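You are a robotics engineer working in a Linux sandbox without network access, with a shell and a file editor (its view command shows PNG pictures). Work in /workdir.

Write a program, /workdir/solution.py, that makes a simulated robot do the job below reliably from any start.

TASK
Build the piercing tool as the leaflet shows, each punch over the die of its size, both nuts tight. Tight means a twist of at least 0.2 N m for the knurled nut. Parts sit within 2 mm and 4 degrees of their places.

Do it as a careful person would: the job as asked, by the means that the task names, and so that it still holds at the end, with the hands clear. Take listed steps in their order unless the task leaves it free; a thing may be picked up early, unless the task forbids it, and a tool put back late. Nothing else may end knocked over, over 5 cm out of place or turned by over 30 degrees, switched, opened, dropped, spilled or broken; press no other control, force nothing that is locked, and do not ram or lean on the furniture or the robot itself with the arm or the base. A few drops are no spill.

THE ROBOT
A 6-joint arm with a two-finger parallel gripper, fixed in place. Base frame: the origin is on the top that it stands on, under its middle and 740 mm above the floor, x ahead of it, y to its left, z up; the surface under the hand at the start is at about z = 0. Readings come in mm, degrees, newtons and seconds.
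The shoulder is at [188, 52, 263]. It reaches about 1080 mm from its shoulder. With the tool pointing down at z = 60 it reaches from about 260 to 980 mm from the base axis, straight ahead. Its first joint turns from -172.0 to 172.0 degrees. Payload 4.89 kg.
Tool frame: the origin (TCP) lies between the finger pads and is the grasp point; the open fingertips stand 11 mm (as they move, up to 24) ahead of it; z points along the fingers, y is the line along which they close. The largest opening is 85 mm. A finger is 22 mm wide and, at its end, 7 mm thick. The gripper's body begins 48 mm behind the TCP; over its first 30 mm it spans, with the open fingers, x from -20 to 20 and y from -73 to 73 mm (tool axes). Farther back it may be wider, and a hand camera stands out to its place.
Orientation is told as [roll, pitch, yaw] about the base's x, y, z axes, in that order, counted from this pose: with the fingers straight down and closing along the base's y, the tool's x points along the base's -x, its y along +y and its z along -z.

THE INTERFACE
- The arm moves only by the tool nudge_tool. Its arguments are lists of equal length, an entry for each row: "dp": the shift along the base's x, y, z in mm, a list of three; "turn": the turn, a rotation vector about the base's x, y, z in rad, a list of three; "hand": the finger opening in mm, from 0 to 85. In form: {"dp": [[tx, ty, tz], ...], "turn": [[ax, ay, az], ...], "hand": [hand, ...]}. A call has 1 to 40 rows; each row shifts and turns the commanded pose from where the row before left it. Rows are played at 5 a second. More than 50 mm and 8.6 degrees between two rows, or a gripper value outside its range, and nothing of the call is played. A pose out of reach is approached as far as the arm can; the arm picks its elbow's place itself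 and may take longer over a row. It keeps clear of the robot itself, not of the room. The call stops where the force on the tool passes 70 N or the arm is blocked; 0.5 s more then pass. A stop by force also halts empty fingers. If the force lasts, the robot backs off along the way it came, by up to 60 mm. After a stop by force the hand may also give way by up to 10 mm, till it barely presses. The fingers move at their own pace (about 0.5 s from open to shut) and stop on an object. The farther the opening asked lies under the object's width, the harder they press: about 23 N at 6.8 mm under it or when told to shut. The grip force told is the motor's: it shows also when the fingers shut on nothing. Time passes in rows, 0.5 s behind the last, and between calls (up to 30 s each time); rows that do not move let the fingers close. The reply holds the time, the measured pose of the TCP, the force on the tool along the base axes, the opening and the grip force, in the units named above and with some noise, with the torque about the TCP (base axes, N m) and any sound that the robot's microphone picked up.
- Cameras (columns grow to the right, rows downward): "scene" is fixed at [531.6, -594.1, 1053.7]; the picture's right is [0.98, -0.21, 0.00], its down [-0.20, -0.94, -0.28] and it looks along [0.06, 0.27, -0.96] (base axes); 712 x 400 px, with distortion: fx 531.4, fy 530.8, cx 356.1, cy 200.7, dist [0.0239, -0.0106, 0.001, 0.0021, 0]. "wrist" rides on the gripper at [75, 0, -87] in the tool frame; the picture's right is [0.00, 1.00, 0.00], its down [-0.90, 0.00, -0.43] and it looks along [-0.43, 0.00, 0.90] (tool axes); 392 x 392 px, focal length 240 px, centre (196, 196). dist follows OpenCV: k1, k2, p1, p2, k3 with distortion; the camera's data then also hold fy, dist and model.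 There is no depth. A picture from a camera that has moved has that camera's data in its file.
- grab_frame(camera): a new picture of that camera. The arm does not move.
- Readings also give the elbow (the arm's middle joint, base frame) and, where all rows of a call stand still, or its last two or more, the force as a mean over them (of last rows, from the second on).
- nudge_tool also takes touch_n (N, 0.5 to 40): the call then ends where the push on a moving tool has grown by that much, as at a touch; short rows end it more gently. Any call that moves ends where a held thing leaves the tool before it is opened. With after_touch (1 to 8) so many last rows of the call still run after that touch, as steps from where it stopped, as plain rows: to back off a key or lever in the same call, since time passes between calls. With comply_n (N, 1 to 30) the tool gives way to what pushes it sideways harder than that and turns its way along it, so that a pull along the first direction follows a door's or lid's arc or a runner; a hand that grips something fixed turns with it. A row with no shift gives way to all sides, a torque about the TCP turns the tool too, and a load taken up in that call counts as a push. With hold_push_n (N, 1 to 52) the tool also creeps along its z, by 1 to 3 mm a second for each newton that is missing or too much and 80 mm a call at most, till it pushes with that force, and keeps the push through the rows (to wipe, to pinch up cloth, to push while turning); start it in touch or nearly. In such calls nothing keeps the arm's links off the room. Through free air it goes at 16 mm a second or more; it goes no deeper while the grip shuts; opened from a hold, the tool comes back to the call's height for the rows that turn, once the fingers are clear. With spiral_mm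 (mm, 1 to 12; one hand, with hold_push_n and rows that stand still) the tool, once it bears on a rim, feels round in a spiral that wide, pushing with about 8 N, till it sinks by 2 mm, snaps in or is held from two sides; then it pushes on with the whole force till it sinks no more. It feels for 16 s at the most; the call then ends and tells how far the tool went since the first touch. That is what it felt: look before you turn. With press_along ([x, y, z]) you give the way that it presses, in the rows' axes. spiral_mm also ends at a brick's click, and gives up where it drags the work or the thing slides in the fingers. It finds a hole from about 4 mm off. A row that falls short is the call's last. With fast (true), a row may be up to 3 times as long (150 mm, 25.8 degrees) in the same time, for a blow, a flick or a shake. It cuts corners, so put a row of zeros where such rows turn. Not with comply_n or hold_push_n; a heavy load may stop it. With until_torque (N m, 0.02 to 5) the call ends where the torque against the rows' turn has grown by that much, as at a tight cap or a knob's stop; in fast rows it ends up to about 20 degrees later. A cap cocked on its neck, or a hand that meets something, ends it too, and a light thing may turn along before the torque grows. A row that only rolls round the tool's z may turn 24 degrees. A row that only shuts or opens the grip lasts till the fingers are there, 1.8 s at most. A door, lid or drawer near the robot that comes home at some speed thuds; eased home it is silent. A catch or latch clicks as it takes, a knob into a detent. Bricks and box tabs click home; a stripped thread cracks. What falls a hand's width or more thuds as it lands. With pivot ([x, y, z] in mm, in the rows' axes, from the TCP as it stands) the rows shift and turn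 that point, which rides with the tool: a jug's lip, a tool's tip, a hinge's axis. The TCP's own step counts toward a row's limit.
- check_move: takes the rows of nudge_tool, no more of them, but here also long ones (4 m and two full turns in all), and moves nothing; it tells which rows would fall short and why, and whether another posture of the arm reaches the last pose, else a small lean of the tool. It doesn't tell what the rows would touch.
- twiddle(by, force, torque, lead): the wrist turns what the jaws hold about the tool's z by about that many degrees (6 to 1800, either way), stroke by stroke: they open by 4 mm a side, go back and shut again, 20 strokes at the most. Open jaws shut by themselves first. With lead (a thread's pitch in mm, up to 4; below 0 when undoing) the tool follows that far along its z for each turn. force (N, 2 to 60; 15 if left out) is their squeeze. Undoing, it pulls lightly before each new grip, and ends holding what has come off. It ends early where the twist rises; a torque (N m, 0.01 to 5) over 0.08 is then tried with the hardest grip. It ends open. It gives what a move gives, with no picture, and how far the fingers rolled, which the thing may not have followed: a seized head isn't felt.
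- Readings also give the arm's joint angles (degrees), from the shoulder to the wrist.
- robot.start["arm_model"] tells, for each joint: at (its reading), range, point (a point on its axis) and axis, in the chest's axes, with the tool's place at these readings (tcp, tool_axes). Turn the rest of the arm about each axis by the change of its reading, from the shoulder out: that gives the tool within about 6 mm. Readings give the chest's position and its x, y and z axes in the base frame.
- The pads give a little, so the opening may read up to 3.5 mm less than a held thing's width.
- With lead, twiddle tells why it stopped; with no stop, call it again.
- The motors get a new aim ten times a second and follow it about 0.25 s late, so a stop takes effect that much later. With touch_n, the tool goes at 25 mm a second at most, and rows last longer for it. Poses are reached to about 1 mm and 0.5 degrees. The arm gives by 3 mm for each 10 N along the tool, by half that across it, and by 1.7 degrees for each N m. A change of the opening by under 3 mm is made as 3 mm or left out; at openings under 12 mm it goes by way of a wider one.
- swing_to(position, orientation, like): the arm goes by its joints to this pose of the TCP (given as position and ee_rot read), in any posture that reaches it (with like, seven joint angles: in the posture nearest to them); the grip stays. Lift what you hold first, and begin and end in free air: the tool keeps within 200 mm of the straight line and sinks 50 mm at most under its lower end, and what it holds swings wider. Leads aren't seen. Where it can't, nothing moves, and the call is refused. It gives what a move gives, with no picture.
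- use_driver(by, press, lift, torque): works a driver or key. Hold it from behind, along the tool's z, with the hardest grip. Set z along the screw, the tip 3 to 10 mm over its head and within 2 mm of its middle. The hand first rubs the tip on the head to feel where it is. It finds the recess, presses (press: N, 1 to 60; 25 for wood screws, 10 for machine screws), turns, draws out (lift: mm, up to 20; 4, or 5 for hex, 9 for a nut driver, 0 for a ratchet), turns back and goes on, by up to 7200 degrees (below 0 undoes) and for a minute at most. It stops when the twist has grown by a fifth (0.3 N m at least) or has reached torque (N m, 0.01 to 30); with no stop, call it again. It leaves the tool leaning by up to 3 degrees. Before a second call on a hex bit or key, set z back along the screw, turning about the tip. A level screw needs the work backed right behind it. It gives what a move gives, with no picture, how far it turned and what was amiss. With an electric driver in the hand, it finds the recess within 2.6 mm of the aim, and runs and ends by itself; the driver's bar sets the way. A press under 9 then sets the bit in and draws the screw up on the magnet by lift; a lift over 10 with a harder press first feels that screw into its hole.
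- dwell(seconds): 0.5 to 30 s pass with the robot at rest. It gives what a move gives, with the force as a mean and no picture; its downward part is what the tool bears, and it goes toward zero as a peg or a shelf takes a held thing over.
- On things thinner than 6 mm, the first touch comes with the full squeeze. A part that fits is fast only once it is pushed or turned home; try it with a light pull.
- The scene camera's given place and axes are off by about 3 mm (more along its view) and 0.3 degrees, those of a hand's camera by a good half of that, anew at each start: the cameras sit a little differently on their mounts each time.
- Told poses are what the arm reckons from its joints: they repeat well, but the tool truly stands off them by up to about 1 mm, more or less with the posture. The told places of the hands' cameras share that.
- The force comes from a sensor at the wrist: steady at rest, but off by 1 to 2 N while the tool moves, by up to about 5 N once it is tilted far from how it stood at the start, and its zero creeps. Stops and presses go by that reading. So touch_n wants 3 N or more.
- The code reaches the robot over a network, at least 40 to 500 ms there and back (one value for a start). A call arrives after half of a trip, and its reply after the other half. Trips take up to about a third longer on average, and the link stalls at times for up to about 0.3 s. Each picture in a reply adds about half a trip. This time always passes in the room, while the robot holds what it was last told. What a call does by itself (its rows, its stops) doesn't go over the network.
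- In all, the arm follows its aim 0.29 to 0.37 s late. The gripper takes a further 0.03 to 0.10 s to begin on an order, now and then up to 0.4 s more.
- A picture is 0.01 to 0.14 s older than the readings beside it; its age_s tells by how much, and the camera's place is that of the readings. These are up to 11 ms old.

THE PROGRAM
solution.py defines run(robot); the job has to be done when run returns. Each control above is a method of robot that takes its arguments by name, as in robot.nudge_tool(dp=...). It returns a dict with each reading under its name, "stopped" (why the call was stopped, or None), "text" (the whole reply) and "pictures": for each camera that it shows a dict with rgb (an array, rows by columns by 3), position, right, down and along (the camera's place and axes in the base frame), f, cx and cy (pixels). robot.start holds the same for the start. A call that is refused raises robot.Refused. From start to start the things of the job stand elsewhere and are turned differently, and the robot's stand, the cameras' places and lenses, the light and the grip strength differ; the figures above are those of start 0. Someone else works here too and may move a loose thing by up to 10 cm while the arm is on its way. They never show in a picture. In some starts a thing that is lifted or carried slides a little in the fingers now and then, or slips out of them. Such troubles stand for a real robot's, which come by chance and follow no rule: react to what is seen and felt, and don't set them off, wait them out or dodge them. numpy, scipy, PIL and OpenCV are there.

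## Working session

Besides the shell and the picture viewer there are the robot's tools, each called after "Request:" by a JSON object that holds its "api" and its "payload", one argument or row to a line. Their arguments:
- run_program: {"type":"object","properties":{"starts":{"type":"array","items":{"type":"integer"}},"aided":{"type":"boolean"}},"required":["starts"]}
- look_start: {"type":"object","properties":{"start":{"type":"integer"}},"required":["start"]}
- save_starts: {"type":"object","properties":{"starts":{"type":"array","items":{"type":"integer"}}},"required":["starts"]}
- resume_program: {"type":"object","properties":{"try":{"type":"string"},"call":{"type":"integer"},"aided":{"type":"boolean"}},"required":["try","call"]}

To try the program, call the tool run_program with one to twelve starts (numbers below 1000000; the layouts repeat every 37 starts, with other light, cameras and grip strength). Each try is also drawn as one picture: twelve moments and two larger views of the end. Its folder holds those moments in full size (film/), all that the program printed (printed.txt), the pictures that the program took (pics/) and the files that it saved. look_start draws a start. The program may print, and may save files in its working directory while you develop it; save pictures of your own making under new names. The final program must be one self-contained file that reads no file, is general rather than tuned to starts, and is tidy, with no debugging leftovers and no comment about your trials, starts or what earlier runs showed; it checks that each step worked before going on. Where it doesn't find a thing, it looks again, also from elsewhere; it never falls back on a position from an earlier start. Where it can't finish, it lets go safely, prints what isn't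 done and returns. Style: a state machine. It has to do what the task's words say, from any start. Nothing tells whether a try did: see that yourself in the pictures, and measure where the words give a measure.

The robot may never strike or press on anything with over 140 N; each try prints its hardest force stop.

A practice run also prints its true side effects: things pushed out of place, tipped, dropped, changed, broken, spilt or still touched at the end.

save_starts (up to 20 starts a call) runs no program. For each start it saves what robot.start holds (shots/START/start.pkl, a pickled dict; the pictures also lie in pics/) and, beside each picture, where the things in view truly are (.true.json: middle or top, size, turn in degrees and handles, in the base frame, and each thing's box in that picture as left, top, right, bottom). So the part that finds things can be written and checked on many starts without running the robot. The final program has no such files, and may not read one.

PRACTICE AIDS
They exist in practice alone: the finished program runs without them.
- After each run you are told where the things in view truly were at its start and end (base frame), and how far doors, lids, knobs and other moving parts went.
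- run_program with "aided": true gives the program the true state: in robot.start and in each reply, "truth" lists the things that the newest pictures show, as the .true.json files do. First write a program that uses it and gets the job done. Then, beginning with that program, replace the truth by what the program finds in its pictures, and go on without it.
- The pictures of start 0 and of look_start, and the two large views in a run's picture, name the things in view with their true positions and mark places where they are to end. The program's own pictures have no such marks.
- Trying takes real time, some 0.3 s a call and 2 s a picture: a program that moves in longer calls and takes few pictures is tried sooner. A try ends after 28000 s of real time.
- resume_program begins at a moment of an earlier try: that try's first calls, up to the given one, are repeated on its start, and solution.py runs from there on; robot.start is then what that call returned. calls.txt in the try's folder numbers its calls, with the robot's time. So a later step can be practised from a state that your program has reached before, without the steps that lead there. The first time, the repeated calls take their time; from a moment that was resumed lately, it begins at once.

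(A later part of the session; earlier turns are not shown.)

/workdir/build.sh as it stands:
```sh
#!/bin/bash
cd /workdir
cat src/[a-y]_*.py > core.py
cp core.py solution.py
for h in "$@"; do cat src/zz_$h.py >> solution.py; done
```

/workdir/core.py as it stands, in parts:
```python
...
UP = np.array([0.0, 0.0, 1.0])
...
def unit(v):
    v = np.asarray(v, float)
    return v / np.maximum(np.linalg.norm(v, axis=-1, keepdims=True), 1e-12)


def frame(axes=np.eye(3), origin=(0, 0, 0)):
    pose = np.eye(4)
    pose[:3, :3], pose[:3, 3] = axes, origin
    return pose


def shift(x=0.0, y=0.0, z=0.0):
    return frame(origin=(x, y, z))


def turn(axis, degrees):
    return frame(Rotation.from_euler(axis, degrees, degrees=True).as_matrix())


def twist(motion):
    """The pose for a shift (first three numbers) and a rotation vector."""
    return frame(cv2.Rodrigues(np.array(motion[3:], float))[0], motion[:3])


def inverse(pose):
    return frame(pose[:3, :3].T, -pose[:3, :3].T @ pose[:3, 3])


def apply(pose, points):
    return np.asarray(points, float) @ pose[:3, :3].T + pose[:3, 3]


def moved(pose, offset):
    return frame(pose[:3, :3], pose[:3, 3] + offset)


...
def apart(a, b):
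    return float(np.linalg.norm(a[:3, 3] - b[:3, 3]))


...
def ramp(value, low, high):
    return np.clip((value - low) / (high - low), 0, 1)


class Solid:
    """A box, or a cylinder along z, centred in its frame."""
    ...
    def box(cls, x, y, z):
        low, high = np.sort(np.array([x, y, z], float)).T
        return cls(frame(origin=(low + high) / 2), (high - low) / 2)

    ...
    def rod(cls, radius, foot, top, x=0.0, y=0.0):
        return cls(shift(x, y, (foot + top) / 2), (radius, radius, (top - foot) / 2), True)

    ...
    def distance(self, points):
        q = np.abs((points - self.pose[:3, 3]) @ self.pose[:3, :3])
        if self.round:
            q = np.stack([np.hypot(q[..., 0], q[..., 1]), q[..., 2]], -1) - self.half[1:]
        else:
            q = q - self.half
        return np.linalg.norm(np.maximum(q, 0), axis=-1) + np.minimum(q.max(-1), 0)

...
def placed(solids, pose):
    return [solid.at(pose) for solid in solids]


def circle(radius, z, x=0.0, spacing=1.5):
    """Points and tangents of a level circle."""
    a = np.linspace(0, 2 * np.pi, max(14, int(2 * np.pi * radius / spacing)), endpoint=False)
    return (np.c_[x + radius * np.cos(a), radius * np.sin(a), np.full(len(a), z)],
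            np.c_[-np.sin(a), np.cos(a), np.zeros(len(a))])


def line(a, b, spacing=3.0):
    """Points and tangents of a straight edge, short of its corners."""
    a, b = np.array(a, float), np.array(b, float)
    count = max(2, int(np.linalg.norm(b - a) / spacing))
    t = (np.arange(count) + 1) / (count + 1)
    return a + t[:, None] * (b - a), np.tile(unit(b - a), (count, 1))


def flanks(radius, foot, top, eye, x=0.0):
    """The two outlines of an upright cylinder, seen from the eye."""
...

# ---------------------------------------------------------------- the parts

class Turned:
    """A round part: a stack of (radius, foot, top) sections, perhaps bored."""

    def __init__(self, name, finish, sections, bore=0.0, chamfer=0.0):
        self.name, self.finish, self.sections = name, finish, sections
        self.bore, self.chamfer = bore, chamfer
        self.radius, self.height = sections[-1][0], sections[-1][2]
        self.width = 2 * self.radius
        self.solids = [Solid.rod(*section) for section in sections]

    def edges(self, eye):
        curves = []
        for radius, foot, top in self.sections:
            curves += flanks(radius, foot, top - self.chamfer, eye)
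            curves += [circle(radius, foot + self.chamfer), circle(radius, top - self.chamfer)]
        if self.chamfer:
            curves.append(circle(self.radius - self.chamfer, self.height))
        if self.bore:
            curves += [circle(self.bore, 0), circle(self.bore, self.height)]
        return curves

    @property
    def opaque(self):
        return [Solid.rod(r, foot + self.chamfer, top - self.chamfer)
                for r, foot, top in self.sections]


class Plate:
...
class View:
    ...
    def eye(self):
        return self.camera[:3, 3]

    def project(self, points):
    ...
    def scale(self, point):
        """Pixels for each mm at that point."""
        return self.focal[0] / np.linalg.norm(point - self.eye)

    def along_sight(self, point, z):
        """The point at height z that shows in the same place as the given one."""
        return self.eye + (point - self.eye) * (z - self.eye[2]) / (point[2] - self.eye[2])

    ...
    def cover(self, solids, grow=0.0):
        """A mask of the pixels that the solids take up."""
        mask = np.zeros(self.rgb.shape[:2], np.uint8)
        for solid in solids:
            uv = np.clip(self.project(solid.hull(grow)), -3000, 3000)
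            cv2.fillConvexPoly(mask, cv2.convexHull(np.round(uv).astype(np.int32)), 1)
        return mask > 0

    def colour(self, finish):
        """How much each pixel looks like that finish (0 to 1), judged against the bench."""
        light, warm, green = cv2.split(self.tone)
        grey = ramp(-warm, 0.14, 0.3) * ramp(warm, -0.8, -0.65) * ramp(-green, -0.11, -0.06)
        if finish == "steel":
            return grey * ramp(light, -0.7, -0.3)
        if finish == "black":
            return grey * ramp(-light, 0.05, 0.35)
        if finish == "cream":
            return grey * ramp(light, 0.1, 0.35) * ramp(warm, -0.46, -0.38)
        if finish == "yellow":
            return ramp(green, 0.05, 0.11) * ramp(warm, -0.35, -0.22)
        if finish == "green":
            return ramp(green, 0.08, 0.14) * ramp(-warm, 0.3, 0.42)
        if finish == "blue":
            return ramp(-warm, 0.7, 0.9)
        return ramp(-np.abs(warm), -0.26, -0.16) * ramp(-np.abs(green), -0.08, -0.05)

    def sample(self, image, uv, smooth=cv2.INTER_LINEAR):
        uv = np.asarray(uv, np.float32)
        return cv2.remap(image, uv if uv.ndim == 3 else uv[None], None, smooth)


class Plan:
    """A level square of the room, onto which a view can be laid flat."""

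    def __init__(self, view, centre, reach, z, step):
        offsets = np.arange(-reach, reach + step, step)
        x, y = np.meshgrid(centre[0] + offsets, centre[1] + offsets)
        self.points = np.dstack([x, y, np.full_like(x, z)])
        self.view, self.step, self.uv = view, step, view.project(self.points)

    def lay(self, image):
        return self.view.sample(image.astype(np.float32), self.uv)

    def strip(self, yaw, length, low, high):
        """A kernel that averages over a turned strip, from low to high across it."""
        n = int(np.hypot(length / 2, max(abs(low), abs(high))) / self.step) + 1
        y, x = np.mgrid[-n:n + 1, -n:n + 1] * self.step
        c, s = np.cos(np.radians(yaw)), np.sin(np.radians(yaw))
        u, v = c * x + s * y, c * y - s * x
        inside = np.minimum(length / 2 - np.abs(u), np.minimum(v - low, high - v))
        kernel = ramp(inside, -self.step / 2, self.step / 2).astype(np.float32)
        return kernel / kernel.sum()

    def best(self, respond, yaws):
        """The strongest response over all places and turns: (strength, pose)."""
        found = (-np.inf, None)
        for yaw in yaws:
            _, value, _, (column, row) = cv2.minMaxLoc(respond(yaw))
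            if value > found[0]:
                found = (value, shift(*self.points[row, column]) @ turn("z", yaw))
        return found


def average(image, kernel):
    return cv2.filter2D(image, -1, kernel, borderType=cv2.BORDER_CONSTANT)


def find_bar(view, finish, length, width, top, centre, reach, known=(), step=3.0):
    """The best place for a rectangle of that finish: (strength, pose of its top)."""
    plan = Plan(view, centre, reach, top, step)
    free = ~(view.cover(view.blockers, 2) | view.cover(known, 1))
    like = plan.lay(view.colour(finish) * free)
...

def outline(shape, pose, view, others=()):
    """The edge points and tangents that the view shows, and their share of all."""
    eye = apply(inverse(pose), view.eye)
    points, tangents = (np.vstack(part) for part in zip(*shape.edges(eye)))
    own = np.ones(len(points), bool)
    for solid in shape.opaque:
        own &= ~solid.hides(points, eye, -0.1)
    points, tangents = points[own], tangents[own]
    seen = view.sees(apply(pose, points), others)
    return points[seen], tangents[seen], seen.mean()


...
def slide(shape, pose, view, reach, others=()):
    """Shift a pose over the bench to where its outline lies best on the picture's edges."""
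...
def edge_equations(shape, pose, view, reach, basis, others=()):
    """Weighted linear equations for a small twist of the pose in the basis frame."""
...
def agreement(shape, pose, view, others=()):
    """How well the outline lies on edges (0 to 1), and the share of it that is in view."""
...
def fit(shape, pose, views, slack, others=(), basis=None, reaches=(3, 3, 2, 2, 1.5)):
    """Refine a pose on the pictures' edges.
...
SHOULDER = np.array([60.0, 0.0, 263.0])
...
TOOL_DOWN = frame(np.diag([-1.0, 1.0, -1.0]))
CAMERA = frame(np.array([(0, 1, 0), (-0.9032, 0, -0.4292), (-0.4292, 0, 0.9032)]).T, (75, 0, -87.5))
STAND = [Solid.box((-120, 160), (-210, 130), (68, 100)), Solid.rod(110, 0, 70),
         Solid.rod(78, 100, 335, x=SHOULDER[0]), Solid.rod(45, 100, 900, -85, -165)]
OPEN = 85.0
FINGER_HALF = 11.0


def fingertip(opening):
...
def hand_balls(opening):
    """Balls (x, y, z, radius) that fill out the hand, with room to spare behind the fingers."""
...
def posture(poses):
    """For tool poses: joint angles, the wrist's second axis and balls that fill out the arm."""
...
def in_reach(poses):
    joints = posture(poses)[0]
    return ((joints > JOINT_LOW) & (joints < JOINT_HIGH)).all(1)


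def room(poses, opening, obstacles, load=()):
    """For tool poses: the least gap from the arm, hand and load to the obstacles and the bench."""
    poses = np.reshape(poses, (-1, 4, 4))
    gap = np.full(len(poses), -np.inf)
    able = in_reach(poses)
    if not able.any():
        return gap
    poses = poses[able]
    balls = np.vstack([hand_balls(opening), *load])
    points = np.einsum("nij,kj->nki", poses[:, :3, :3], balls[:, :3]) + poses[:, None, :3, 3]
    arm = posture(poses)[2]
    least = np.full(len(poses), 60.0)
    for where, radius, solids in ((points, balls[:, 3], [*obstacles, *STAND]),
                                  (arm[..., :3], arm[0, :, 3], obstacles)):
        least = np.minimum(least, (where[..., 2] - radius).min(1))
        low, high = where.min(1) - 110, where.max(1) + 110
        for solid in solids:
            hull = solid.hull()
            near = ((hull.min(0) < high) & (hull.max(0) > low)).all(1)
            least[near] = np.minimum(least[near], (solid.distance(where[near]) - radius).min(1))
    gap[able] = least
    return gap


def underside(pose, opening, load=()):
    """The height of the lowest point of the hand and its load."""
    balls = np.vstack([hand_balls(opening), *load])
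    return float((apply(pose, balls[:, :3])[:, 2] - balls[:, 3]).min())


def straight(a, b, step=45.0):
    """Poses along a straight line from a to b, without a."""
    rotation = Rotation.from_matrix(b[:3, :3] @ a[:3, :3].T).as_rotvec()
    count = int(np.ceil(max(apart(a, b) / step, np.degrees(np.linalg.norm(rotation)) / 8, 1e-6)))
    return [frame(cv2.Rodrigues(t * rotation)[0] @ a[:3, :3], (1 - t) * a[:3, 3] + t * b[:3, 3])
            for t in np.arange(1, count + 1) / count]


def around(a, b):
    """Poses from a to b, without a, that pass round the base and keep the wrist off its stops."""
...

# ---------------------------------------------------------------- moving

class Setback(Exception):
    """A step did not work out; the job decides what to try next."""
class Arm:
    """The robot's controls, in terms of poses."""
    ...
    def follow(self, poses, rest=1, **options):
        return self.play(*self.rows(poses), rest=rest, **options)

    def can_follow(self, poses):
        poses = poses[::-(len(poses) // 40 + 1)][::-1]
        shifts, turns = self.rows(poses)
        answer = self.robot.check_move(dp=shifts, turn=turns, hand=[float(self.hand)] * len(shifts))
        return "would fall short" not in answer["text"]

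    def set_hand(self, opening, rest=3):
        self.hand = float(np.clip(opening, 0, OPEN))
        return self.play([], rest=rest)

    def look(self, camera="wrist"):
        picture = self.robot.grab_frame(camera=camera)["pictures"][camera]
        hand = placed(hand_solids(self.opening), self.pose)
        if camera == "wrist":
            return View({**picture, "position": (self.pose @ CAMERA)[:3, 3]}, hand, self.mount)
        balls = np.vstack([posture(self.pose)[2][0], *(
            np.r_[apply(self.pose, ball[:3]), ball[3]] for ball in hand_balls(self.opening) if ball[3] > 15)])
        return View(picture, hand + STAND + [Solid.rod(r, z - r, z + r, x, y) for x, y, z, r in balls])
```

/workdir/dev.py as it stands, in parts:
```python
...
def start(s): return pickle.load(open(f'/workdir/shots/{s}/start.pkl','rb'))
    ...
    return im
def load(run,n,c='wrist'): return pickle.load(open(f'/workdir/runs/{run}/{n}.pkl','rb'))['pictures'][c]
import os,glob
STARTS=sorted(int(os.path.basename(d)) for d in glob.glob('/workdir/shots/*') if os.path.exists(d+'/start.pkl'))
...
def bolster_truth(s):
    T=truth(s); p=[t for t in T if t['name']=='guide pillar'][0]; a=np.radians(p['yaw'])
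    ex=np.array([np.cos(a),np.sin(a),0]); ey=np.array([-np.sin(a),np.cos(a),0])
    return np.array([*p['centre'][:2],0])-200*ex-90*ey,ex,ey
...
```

View /workdir/tmp/m1.png

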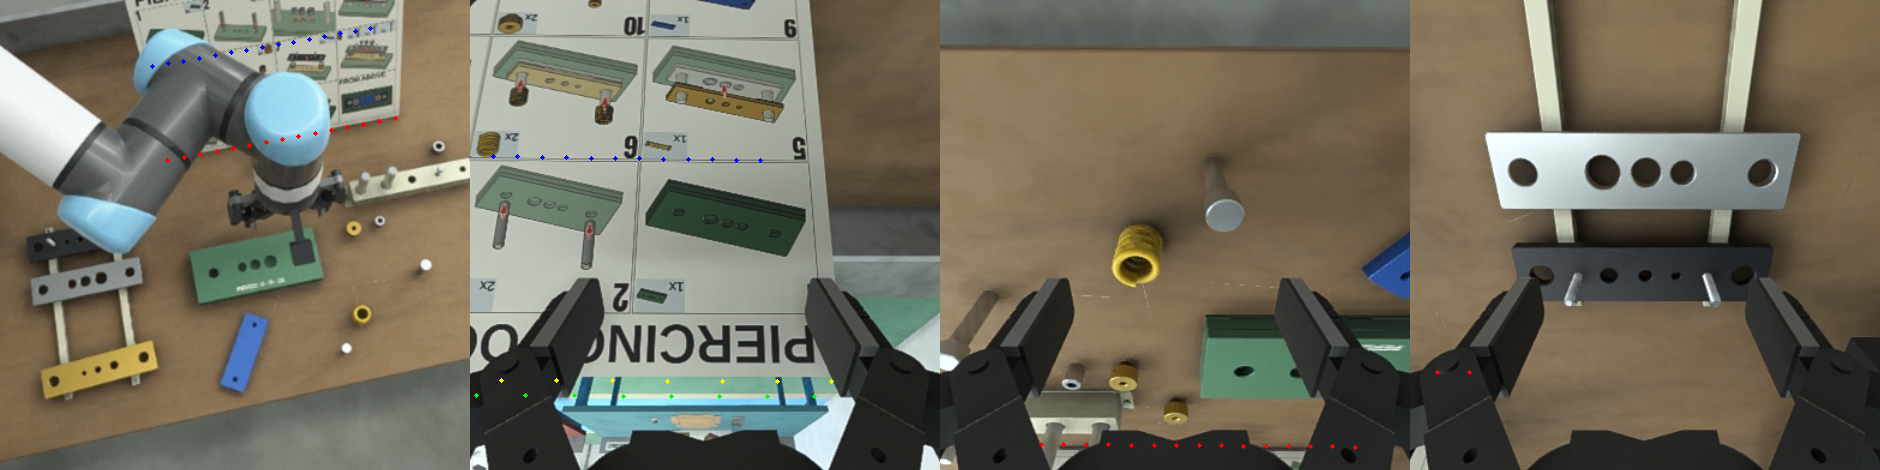

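```bash
cd /workdir && python3 - <<'E'
p='src/a_head.py'; s=open(p).read()
i=s.index('# ---------------------------------------------------------------- the parts')
s=s[:i]+'''def rectangle(x, y, z):
    corners = [(x[0], y[0], z), (x[1], y[0], z), (x[1], y[1], z), (x[0], y[1], z)]
    return [line(a, b) for a, b in zip(corners, corners[1:] + corners[:1])]


# ---------------------------------------------------------------- the parts

class Turned:
    """A round part: a stack of (radius, foot, top) sections, perhaps bored.

    Its holds are the heights down to which the fingers may reach, best first.
    """

    def __init__(self, name, finish, sections, holds, bore=0.0, chamfer=0.0):
        self.name, self.finish, self.sections, self.holds = name, finish, sections, holds
        self.bore, self.chamfer = bore, chamfer
        self.radius, self.height = sections[-1][0], sections[-1][2]
        self.width = 2 * self.radius
        self.spins = np.arange(0, 360, 15)
        self.solids = [Solid.rod(*section) for section in sections]
        self.opaque = [Solid.rod(r, foot + chamfer, top - chamfer) for r, foot, top in sections]

    def edges(self, eye):
        curves = []
        for radius, foot, top in self.sections:
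            curves += flanks(radius, foot, top - self.chamfer, eye)
            curves += [circle(radius, foot + self.chamfer), circle(radius, top - self.chamfer)]
        if self.chamfer:
            curves.append(circle(self.radius - self.chamfer, self.height))
        if self.bore:
            curves += [circle(self.bore, 0), circle(self.bore, self.height)]
        return curves


class Plate:
    """A flat part with (x, diameter) holes and studs along its middle line.

    Seen from above it fills its footprint and leaves its margin bare.
    """

    holds, spins = (2.0, 4.0, 5.5), (0, 180)

    def __init__(self, name, finish, size, holes=(), studs=()):
        self.name, self.finish, self.holes, self.studs = name, finish, holes, studs
        self.length, self.width, self.height = size
        x, y = self.length / 2, self.width / 2
        self.footprint, self.margin = [(-x, x, -y, y)], [(-x - 12, x + 12, -y - 12, y + 12)]
        self.solids = [Solid.box((-x, x), (-y, y), (0, self.height))]
        self.solids += [Solid.rod(STUD_RADIUS, self.height, STUD_TOP, at) for at in studs]
        self.opaque = self.solids

    def edges(self, eye):
        x, y = self.length / 2 - BEVEL, self.width / 2 - BEVEL
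        curves = rectangle((-x, x), (-y, y), self.height)
        curves += [circle(d / 2, self.height, at, 2.0) for at, d in self.holes]
        for at in self.studs:
            curves += flanks(STUD_RADIUS, self.height, STUD_TOP, eye, at)
        return curves


class Rails:
    """The two bars on which plates are laid out."""

    name, finish, height = "rails", "cream", 10.0
    footprint = [(-145, 145, y - 6, y + 6) for y in (-54, 54)]
    margin = [(-160, 160, y - 18, y + 18) for y in (-54, 54)]
    solids = opaque = [Solid.box(bar[:2], bar[2:], (0, 10)) for bar in footprint]

    def edges(self, eye):
        return [edge for bar in self.footprint for edge in rectangle(bar[:2], bar[2:], self.height)]


class Leaflet:
    """The leaning board; its frame lies in the middle of its lower edge."""

    name, finish, height = "leaflet", "print", 2.0
    board = shift(z=2) @ turn("x", 62)
    footprint = [(-210, 210, 0, 40)]
    margin = [(-250, 250, -20, 0), (-250, -215, 0, 30), (215, 250, 0, 30)]
    solids = opaque = [Solid.box((-210, 210), (0, 297), (-4, 0)).at(board),
                       Solid.box((-210, 210), (3, 193), (0, 2))]

    def edges(self, eye):
        return [(apply(self.board, points), tangents @ self.board[:3, :3].T)
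                for points, tangents in rectangle((-210, 210), (0, 297), 0)]


BEVEL = 0.2
STUD_RADIUS, STUD_TOP = 3.0, 38.0
THREAD_PITCH = 1.0
PILLAR_X = (-72.0, 72.0)
STUD_X = (-46.0, 46.0)
STATION_X = (-23.5, -2.0, 24.0)
SIZES = {"small": 6.0, "medium": 9.0, "large": 12.0}


def tool_holes(pillar, over):
    """Two pillar holes and three stations, each so much wider than its punch."""
    return ([(x, pillar) for x in PILLAR_X]
            + [(x, size + over) for x, size in zip(STATION_X, SIZES.values())])


LEAFLET, RAILS = Leaflet(), Rails()
HOLDER = Plate("holder", "cream", (210, 36, 26), [(-90, 18), (-45, 18), (0, 14), (45, 8), (90, 11)])
HOLDER_FLOOR = 4.0
BOLSTER = Plate("bolster", "green", (210, 90, 22), tool_holes(17.0, 9.0))
DIE_PLATE = Plate("die plate", "steel", (180, 46, 9), tool_holes(17.2, 9.4))
STRIPPER = Plate("stripper plate", "yellow", (180, 46, 10), tool_holes(17.2, 1.2))
PUNCH_PLATE = Plate("punch plate", "black", (180, 46, 10), tool_holes(17.2, 1.0), STUD_X)
BACKING = Plate("backing plate", "blue", (122, 40, 10), [(x, 7.4) for x in STUD_X])
PILLAR = Turned("guide pillar", "steel", [(8, 0, 87)], (60,), chamfer=2.0)
SPRING = Turned("die spring", "yellow", [(13.3, 0, 29)], (6,), bore=8.7)
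NUT = Turned("knurled nut", "yellow", [(7, 0, 6), (12.5, 6, 18)], (7, 3), bore=3.0)
BUSHES = [Turned(f"{name} die bush", "steel", [(size / 2 + 4, 0, 17)], (9.5, 2.5), bore=size / 2 + 0.2)
          for name, size in SIZES.items()]
PUNCHES = [Turned(f"{name} punch", "steel", [(size / 2, 0, 45), (size / 2 + 3, 45, 53)], (46.2, 42))
           for name, size in SIZES.items()]
PLATES = [BACKING, STRIPPER, PUNCH_PLATE, DIE_PLATE]
TURNED = [PILLAR, SPRING, NUT, *BUSHES, *PUNCHES]


@dataclass
class Seat:
    """A part's place over the bolster: its foot enters at the mouth and ends at z."""

    shape: object
    x: float
    z: float
    mouth: float
    host: object = BOLSTER


PLATE_Z = 70.7
SEATS = [
    *(Seat(PILLAR, x, 4, 22) for x in PILLAR_X),
    *(Seat(bush, x, 14, 22) for bush, x in zip(BUSHES, STATION_X)),
    Seat(DIE_PLATE, 0, 22, 91),
    Seat(STRIPPER, 0, 31, 91),
    *(Seat(SPRING, x, 41, 91) for x in PILLAR_X),
    Seat(PUNCH_PLATE, 0, PLATE_Z, 91),
    *(Seat(punch, x, 35.7, 81, PUNCH_PLATE) for punch, x in zip(PUNCHES, STATION_X)),
    Seat(BACKING, 0, 88.7, 109, PUNCH_PLATE),
    *(Seat(NUT, x, 104.8, 109, PUNCH_PLATE) for x in STUD_X),
]
'''
open(p,'w').write(s)

p='src/b_vision.py'; s=open(p).read()
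a=s.index('class Plan:'); b=s.index('def outline(')
s=s[:a]+'''class Plan:
    """A level square of the room, onto which views are laid flat."""

    def __init__(self, views, centre, reach, z, step, known=()):
        offsets = np.arange(-reach, reach + step, step)
        x, y = np.meshgrid(centre[0] + offsets, centre[1] + offsets)
        self.points, self.step = np.dstack([x, y, np.full_like(x, z)]), step
        self.layers = []
        for view in views:
            free = ~(view.cover(view.blockers, 2) | view.cover(known, 1))
            uv = view.project(self.points).astype(np.float32)
            near = 400 / np.linalg.norm(self.points - view.eye, axis=2)
            self.layers.append((view, uv, view.sample(free.astype(np.float32), uv) * near ** 4))
        self.seen = sum(weight for _, _, weight in self.layers)

    def colour(self, finish):
        total = sum(view.sample(view.colour(finish), uv) * weight for view, uv, weight in self.layers)
        return (total / (self.seen + 1e-4)).astype(np.float32)

    def stencil(self, boxes, yaw, size):
        """A mask of the (x0, x1, y0, y1) boxes, turned by the yaw."""
        n = int(size / self.step) + 1
        y, x = np.mgrid[-n:n + 1, -n:n + 1] * self.step
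        c, s = np.cos(np.radians(yaw)), np.sin(np.radians(yaw))
        u, v = c * x + s * y, c * y - s * x
        inside = np.max([np.min([u - x0, x1 - u, v - y0, y1 - v], 0) for x0, x1, y0, y1 in boxes], 0)
        return ramp(inside, -self.step / 2, self.step / 2).astype(np.float32)

    def blur(self, image, mm):
        return cv2.GaussianBlur(image, (0, 0), mm / self.step)


def average(image, mask):
    return cv2.filter2D(image, -1, mask / mask.sum(), borderType=cv2.BORDER_CONSTANT)


def find_flat(shape, plan, count=2):
    """The likeliest poses of a flat thing whose top lies in the plan, judged by colour."""
    like = plan.colour(shape.finish)
    bare = 0.5 * plan.colour("wood") - like
    size = np.hypot(*np.abs(shape.margin).reshape(-1, 2, 2).max((0, 2)))

    def respond(yaw):
        inside = plan.stencil(shape.footprint, yaw, size)
        outside = plan.stencil(shape.margin, yaw, size) * (1 - inside)
        filled = average(like, inside)
        return np.minimum(filled + average(bare, outside), 2 * filled)

    yaws = np.arange(0, 360 if shape is LEAFLET else 180, 450 / size)
    merit = np.array([respond(yaw) for yaw in yaws])
    poses = []
    while len(poses) < count and merit.max() > 0.35:
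        k, row, column = np.unravel_index(merit.argmax(), merit.shape)
        spot = plan.points[row, column]
        poses.append(shift(*spot) @ turn("z", yaws[k]) @ shift(z=-shape.height))
        merit[:, np.linalg.norm(plan.points - spot, axis=2) < 40] = 0
    return poses


def find_blobs(finish, plan):
    """Points of the plan that show small patches of that finish amid bare bench."""
    like = plan.colour(finish)
    patch = plan.blur(like, 5) - plan.blur(like, 16)
    peaks = (patch == cv2.dilate(patch, np.ones((15, 15)))) & (patch > 0.08)
    return plan.points[peaks & (plan.blur(plan.colour("wood"), 16) > 0.2)]


'''+s[b:]
s=s.replace('''        return ramp(-np.abs(warm), -0.26, -0.16) * ramp(-np.abs(green), -0.08, -0.05)
''','''        wood = ramp(-np.abs(warm), -0.26, -0.16) * ramp(-np.abs(green), -0.08, -0.05)
        return wood if finish == "wood" else 1 - wood
''')
s+='''

def calibrate(views, pose):
    """From several views of the bolster: its pose, and the hand camera's place on its mount."""
    mount, total = np.eye(4), np.zeros(12)
    slack = np.r_[20, 20, 0.5, np.radians([0.1, 0.1, 5]), 2, 2, 2, np.radians([0.3, 0.3, 0.3])]
    stiffness = np.diag(1 / slack ** 2)
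    for reach in (5, 4, 3, 3, 2, 2, 1.5, 1.5):
        slopes, offsets = [], []
        for view in views:
            of_part, offset = edge_equations(BOLSTER, pose, view, reach, pose)
            of_camera = edge_equations(BOLSTER, pose, view, reach, view.camera)[0]
            slopes.append(np.c_[of_part, -of_camera])
            offsets.append(offset)
        slopes, offsets = np.vstack(slopes), np.concatenate(offsets)
        step = np.linalg.solve(slopes.T @ slopes + stiffness, slopes.T @ offsets - stiffness @ total)
        total += step
        pose, mount = pose @ twist(step[:6]), mount @ twist(step[6:])
        for view in views:
            view.camera = view.told @ mount
    return pose, mount
'''
open(p,'w').write(s)
E
cat > src/c_bench.py <<'E'


# ---------------------------------------------------------------- what is where

@dataclass(eq=False)
class Thing:
    """A shape at a pose, with how well the pictures bear that out."""

    shape: object
    pose: np.ndarray
    score: float = 0.0

    @property
    def solids(self):
        return placed(self.shape.solids, self.pose)

    @property
    def top(self):
        return apply(self.pose, (0, 0, self.shape.height))


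def solids_of(things):
    return [solid for thing in things for solid in thing.solids]


STANDING = (4, 4, 0.05, 0.02, 0.02, 0.02)
LEVEL = (8, 8, 0.05, 0.02, 0.02, 5)
RESTING = (6, 6, 5, 6, 3, 5)


def showing(views, shape, pose, others):
    """The few views that show the shape best."""
    merit = [outline(shape, pose, view, others)[2] * view.scale(pose[:3, 3]) for view in views]
    return [views[k] for k in np.argsort(merit)[::-1][:3] if merit[k] > 0.45 * max(merit)]


def judged(shape, pose, views, others):
    scores, shares = np.array([agreement(shape, pose, view, others) for view in views]).T
    return Thing(shape, pose, float(scores @ shares / max(shares.sum(), 0.6)))


def settle(shape, pose, views, others, slack, reach=8):
    """The thing that fits the views best near that pose."""
    views = showing(views, shape, pose, others)
    if not views:
        return Thing(shape, pose)
    pose = slide(shape, pose, views[0], reach, others)[1]
    if isinstance(shape, Turned):
        return judged(shape, fit(shape, pose, views, slack, others, reaches=(2.5, 2, 1.5)), views, others)
    pose = fit(shape, pose, views, slack, others, reaches=(5, 4, 3, 2))
    ways = [pose, pose @ turn("z", 180)] if isinstance(shape, Plate) else [pose]
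    return best(judged(shape, fit(shape, way, views, slack, others, reaches=(3, 2, 1.5)), views, others)
                for way in ways)


def best(things):
    return max(things, key=lambda thing: thing.score, default=None)


def find_fixture(shape, views, centre, reach, others=()):
    """The best match for something that stands level on the bench, or None."""
    plan = Plan(views, centre, reach, shape.height, 4.0, others)
    found = best(settle(shape, pose, views, others, LEVEL) for pose in find_flat(shape, plan))
    return found if found and found.score > 0.3 else None
E
python3 - <<'E'
p='/workdir/src/d_arm.py'; s=open(p).read()
a=s.index('def room('); b=s.index('def underside(')
s=s[:a]+'''def gaps(poses, opening, obstacles, load=()):
    """For tool poses: the gaps from the arm, hand and load to the bench and to each obstacle."""
    poses = np.reshape(poses, (-1, 4, 4))
    solids = [*obstacles, *STAND]
    table = np.full((len(poses), len(solids) + 1), -np.inf)
    able = in_reach(poses)
    if not able.any():
        return table
    poses = poses[able]
    hand = np.vstack([hand_balls(opening), *load])
    points = np.einsum("nij,kj->nki", poses[:, :3, :3], hand[:, :3]) + poses[:, None, :3, 3]
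    arm = posture(poses)[2]
    least = np.full((len(poses), len(solids) + 1), 40.0)
    for where, radius, among in ((points, hand[:, 3], solids), (arm[..., :3], arm[0, :, 3], obstacles)):
        least[:, -1] = np.minimum(least[:, -1], (where[..., 2] - radius).min(1))
        low, high = (where - radius[:, None]).min(1) - 40, (where + radius[:, None]).max(1) + 40
        for k, solid in enumerate(among):
            hull = solid.hull()
            near = ((hull.min(0) < high) & (hull.max(0) > low)).all(1)
            least[near, k] = np.minimum(least[near, k], (solid.distance(where[near]) - radius).min(1))
    table[able] = least
    return table


def room(poses, opening, obstacles, load=()):
    return gaps(poses, opening, obstacles, load).min(1)


'''+s[b:]
a=s.index('# ---------------------------------------------------------------- moving')
s=s[:a]+'''def raised(pose, height):
    """The pose lifted to that height, as straight up as the arm's reach allows."""
    out = unit((pose[:3, 3] - SHOULDER) * (1, 1, 0))
    rise = max(height - pose[2, 3], 0)
    options = [moved(pose, rise * (UP + lean * out)) for lean in (0, -0.3, 0.3, -0.6, -1, -1.5)]
    return options[int(in_reach(options).argmax())]


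def route(start, goal, opening, obstacles, load=()):
    """The poses of the lowest clear way up, across and down; None if there is none."""
    def clear(leg, need):
        return room(leg, opening, obstacles, load).min() >= need

    leave, arrive = np.minimum(room([start, goal], opening, obstacles, load) - 1, 8)
    low = max(pose[2, 3] + TRAVEL_GAP - underside(pose, opening, load) for pose in (start, goal))
    for height in low + np.array([0, 25, 50, 80, 120, 170, 230, 300]):
        a, b = raised(start, height), raised(goal, height)
        up, across, down = straight(start, a, 30), around(a, b), straight(b, goal, 30)
        if clear([a, *across], 16) and clear(up, leave) and clear(down, max(arrive, 0)):
            return ([*up, a] if apart(start, a) > 1 else []) + across + (
                [b, *down] if apart(b, goal) > 1 else [])
    return None


def vantages(target, distance, roll):
    """Tool poses that show the target amid the hand camera's clear field, best first."""
    x, y, _ = target - SHOULDER
    towards = shift(*target) @ turn("z", np.degrees(np.arctan2(y, x)))
    behind = TOOL_DOWN @ shift(z=-distance) @ turn("x", -14) @ inverse(CAMERA)
    ways = [(lean, spin) for lean in (0, 12, -12, 24, -24, 36, -36, 48) for spin in range(0, 360, 15)]
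    poses = np.array([towards @ turn("y", -lean) @ turn("z", spin) @ behind for lean, spin in ways])
    cost = np.abs(np.array(ways)[:, 0]) / 12 + np.abs(posture(poses)[0][:, 5] - roll) / 40
    return poses[np.argsort(cost)]


'''+s[a:]
s=s.replace('FINGER_HALF = 11.0\n','FINGER_HALF = 11.0\nTRAVEL_GAP = 66.0\n')
s=s.replace('''    def set_hand(''','''    def travel(self, goals, obstacles, load=(), beyond=lambda goal: []):
        """Go to the first goal that has a clear way to it, and tell which that was."""
        opening = max(self.hand, self.opening)
        for index, goal in enumerate(goals):
            path = route(self.pose, goal, opening, obstacles, load)
            if path is not None and self.can_follow(path + beyond(goal)):
                self.go(path)
                return index
        raise Setback("no clear way")

    def go(self, path, **options):
        stopped = self.follow(path, **options)
        if stopped or apart(self.pose, path[-1]) > 4:
            raise Setback(stopped or "the arm fell short")

    def set_hand(''')
s=s.replace('''    @property
    def force(self):''','''    @property
    def roll(self):
        return self.reading["joint angles"][-1]

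    @property
    def force(self):''')
open(p,'w').write(s)
E
cat > src/f_job.py <<'E'
E
cat > src/zz_survey.py <<'E'


import pickle, time
np.set_printoptions(precision=1, suppress=True, linewidth=200)
class Tap:
    def __init__(s, robot): s.r = robot; s.start = robot.start; s.Refused = robot.Refused; s.last = robot.start; s.log = []; s.tag = ''
    def __getattr__(s, name):
        def call(**k):
            o = getattr(s.r, name)(**k)
            if name == 'grab_frame':
                s.log.append(dict(tag=s.tag, cam=k['camera'], pic=o['pictures'][k['camera']], truth=o.get('truth'), state={a: b for a, b in s.last.items() if a not in ('pictures', 'text', 'truth')}))
            elif name != 'check_move': s.last = o
            elif 'would fall short' in o['text']: print('  check', o['text'][:300].replace('\n', ' '))
            return o
        return call

def run(robot):
    t0 = time.time()
    robot = Tap(robot); arm = Arm(robot)
    unknown = [Solid.box((-1300, 1300), (-1300, 1300), (-1, 0))]
    def look_at(target, distance, obstacles, roll=None, floor=TRAVEL_GAP):
        poses = vantages(np.array(target, float), distance, arm.roll if roll is None else roll)
        ok = room(poses, OPEN, obstacles) > 18
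        poses = [p for p in poses[ok] if underside(p, OPEN) > floor][:6]
        arm.travel(poses, obstacles)
        return arm.look()
    try:
        arm.go(straight(arm.pose, raised(arm.pose, 335)))
        robot.tag = 'scene'; scene = arm.look('scene')
        centre = scene.along_sight(scene.eye + scene.camera[:3, 2], 0)
        cands = find_flat(BOLSTER, Plan([scene], centre, 700, 22, 4.0), 3)
        print('cands', [c[:2, 3] for c in cands])
        robot.tag = 'high'
        v = look_at(cands[0][:3, 3], 430, [], floor=290)
        b = find_fixture(BOLSTER, [v], cands[0][:3, 3], 150)
        print('bolster', b.pose[:3, 3], b.pose[:2, 0], b.score)
        views = [v, look_at(apply(b.pose, (0, 230, 0)), 500, [], floor=290)]
        L = None
        for vs in ([views[1]], [scene]):
            l = find_fixture(LEAFLET, vs, b.pose[:3, 3], 520, b.solids)
            print('leaflet', l and (apply(inverse(b.pose), l.pose[:3, 3]), l.pose[:2, 0], l.score))
            L = L or l
        tall = [Solid.box((-130, 130), (-60, 60), (0, 30)).at(b.pose)] + L.solids
        robot.tag = 'cal'
        views = [look_at(b.top, d, tall, r, 100) for d, r in zip((220, 270, 220, 270, 220), np.linspace(-140, 140, 5) * -np.sign(arm.roll))]
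        pose, arm.mount = calibrate(views, b.pose)
        print('cal', pose[:3, 3], arm.mount[:3, 3], [round(agreement(BOLSTER, pose, v)[0], 2) for v in views])
        robot.tag = 'sweep'
        for k, x in enumerate((-300, -110, 80, 270, 450)):
            for y in (-140, 30, 190)[::1 if k % 2 else -1]:
                try: look_at(apply(pose, (x, y, 10)), 290, tall, floor=110)
                except Setback as e: print('skip', x, y, e)
    except Exception as e:
        import traceback; traceback.print_exc()
    pickle.dump(robot.log, open('log.pkl', 'wb'))
    print('real', time.time() - t0)
E
./build.sh survey; cat > t_fix.py <<'E'
from dev import *
from core import *
import time
np.set_printoptions(precision=1,suppress=True,linewidth=200)
class R:
    def __init__(s,st): s.start=st
    def grab_frame(s,camera): return s.start
for s in STARTS:
    v=Arm(R(start(s))).look('scene'); t0=time.time()
    c=v.along_sight(v.eye+v.camera[:3,2],0)
    o,ex,ey=bolster_truth(s)
    cands=find_flat(BOLSTER,Plan([v],c,700,22,4.0),3); t1=time.time()
    B=frame(np.c_[ex,ey,UP],o)
    l=find_fixture(LEAFLET,[v],o,520,placed(BOLSTER.solids,B))
    print(s,[round(np.linalg.norm(p[:3,3]-o)) for p in cands],l and (apply(inverse(B),l.pose[:3,3]),round(np.degrees(np.arctan2(l.pose[:3,0]@ey,l.pose[:3,0]@ex))),round(l.score,2)),round(t1-t0,1),round(time.time()-t1,1))
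E
python3 t_fix.py
```

```text
0 [4, 37, 43] (array([ 99.9, 224.4,   0. ]), -1, 0.82) 1.1 1.8
1 [2, 39, 41] (array([-90.6, 236.6,   0. ]), 9, 0.75) 1.0 1.8
2 [8, 33, 47] (array([-313.7, -224.3,   -0. ]), 180, 0.32) 1.0 1.7
3 [3, 42, 38] (array([110.2, 212.6,   0. ]), 6, 0.95) 1.0 1.7
4 [1, 39, 41] (array([ 91.5, 215.8,  -0. ]), 0, 0.9) 1.0 1.8
5 [5, 40, 40] (array([-89.7, 220.6,   0. ]), 8, 0.75) 1.0 1.6
6 [5, 44, 37] (array([-102.3, -218.3,    0. ]), -180, 0.5) 1.0 1.6
7 [3, 43, 37] (array([ 76.5, 218. ,  -0. ]), 7, 0.96) 1.0 1.7
8 [4, 44, 36] (array([-315.8, -217.7,    0. ]), -180, 0.47) 1.0 1.6
9 [9, 36, 45] (array([-27.2, 245.1,   0. ]), 3, 0.96) 1.0 1.6
10 [6, 42, 39] (array([ 23.3, 212.6,   0. ]), -9, 0.57) 1.0 1.6
11 [19, 59, 99] (array([-201.9, -215.5,    0. ]), -180, 0.47) 0.9 1.6
12 [7, 37, 48] (array([ 43.4, 231.6,   0. ]), 7, 0.77) 1.0 1.7
14 [11, 50, 30] (array([-45.7, 246.3,   0. ]), 2, 0.59) 1.0 1.7
15 [8, 32, 48] (array([ 85.4, 242.2,   0. ]), -5, 0.86) 0.9 1.6
16 [9, 42, 40] (array([ -9.4, 213.2,  -0. ]), -2, 0.74) 1.0 1.7
17 [2, 38, 42] (array([ 303.1, -217.9,    0. ]), 180, 0.32) 1.0 1.7
18 [15, 26, 77] (array([ 98.5, 209.3,   0. ]), 0, 0.61) 1.0 1.6
19 [4, 38, 42] (array([ 20.5, 198.2,   0. ]), 10, 0.9) 0.9 1.6
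20 [9, 34, 47] (array([-12.5, 191.4,   0. ]), 6, 0.59) 0.9 1.6
21 [5, 36, 45] (array([ 49.6, 231.8,  -0. ]), 9, 0.85) 0.9 1.5
22 [11, 35, 47] (array([-31.5, 233.3,  -0. ]), 9, 0.92) 1.0 1.6
23 [6, 45, 35] (array([-11.8, 202.6,   0. ]), 6, 0.62) 0.9 1.6
24 [10, 37, 45] (array([ 311.8, -227.5,   -0. ]), 180, 0.4) 1.0 1.6
25 [6, 36, 44] (array([-22. , 248.9,  -0. ]), 3, 0.83) 0.9 1.6
26 [7, 47, 33] (array([-71.6, 218.6,   0. ]), 4, 0.86) 1.0 1.6
27 [4, 41, 40] (array([-11.9, 211.2,  -0. ]), 2, 0.77) 0.9 1.5
28 [7, 40, 41] (array([-62.2, 220.5,   0. ]), 4, 0.54) 0.9 1.5
29 [3, 38, 42] (array([-33.8, 243.8,   0. ]), 3, 0.8) 0.9 1.5
30 [3, 39, 41] (array([-57.9, 214. ,  -0. ]), 0, 0.93) 0.9 1.5
31 [8, 32, 48] (array([ 13.7, 231.1,   0. ]), 7, 0.81) 0.9 1.4
32 [5, 35, 45] (array([107.6, 195.9,  -0. ]), 2, 0.81) 0.8 1.5
33 [5, 37, 44] (array([ 86.9, 225. ,  -0. ]), 0, 0.93) 0.9 1.5
34 [13, 29, 52] (array([-65. , 195.9,   0. ]), 11, 0.94) 0.9 1.6
35 [5, 43, 37] (array([ 78.9, 196.7,   0. ]), 2, 0.78) 0.9 1.6
36 [8, 48, 37] (array([ 52.3, 244.5,   0. ]), -8, 0.69) 1.0 1.6
37 [2, 39, 41] (array([-301.9, -219.3,   -0. ]), -180, 0.4) 0.9 1.6
38 [3, 40, 40] (array([-89.7, 233.9,  -0. ]), 9, 0.91) 1.0 1.7
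39 [3, 42, 39] (array([ 44.4, 231.1,   0. ]), 5, 0.67) 0.9 1.6
40 [21, 19, 61] (array([102.1, 219.1,  -0. ]), 5, 0.63) 0.9 1.5
41 [5, 43, 37] (array([ 87.9, 222.7,   0. ]), 0, 0.92) 0.9 1.6
42 [6, 35, 45] (array([-95.7, 222.2,   0. ]), 8, 0.59) 1.0 1.7
43 [6, 43, 37] (array([ 93.3, 238. ,   0. ]), -2, 0.43) 1.0 1.6
44 [3, 37, 43] (array([ 81.3, 214.9,  -0. ]), 7, 0.84) 1.0 1.7
45 [6, 38, 42] (array([ -5.2, 250.2,   0. ]), 11, 0.7) 1.0 1.6
46 [11, 47, 36] (array([-23.5, 249.7,   0. ]), 3, 0.9) 0.9 1.6
47 [3, 38, 42] (array([ 218.2, -217.8,   -0. ]), -180, 0.52) 0.9 1.6
48 [0, 40, 40] (array([-42.7, 226.4,   0. ]), 18, 0.78) 1.0 1.6
49 [7, 45, 36] (array([-178.5, -213. ,   -0. ]), -180, 0.44) 1.0 1.6
50 [12, 91, 71] (array([ 52.4, 243.2,   0. ]), 10, 0.71) 1.0 1.6
69 [6, 38, 47] (array([102.5, 198.6,   0. ]), 2, 0.68) 0.9 1.6
72 [2, 41, 39] (array([ 71.2, 192.4,  -0. ]), 2, 0.93) 1.0 1.7
73 [3, 40, 45] (array([ 48.8, 234.9,  -0. ]), -8, 0.94) 1.0 1.6
87 [9, 43, 49] (array([ 57. , 239.4,   0. ]), 10, 0.58) 1.0 1.7
110 [7, 41, 50] (array([ 49.1, 231.3,   0. ]), -8, 0.78) 1.0 1.7
124 [7, 77, 73] (array([ 55. , 254.6,   0. ]), 11, 0.6) 1.0 1.6
161 [4, 44, 47] (array([ 58.1, 244.7,   0. ]), 10, 0.71) 1.0 1.7
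1005 [3, 43, 38] (array([ 76.6, 245.4,  -0. ]), -2, 0.93) 1.0 1.7
```

```bash
cd /workdir && python3 - <<'E'
p='src/zz_survey.py'; s=open(p).read()
s=s.replace("find_fixture(LEAFLET, vs, b.pose[:3, 3], 520, b.solids)","find_fixture(LEAFLET, vs, apply(b.pose, (0, 260, 0)), 240, b.solids)")
open(p,'w').write(s)
p='src/b_vision.py'; s=open(p).read()
s=s.replace("axis=2) < 40] = 0","axis=2) < 0.5 * size] = 0")
open(p,'w').write(s)
E
./build.sh survey
```

```text
(no output)
```

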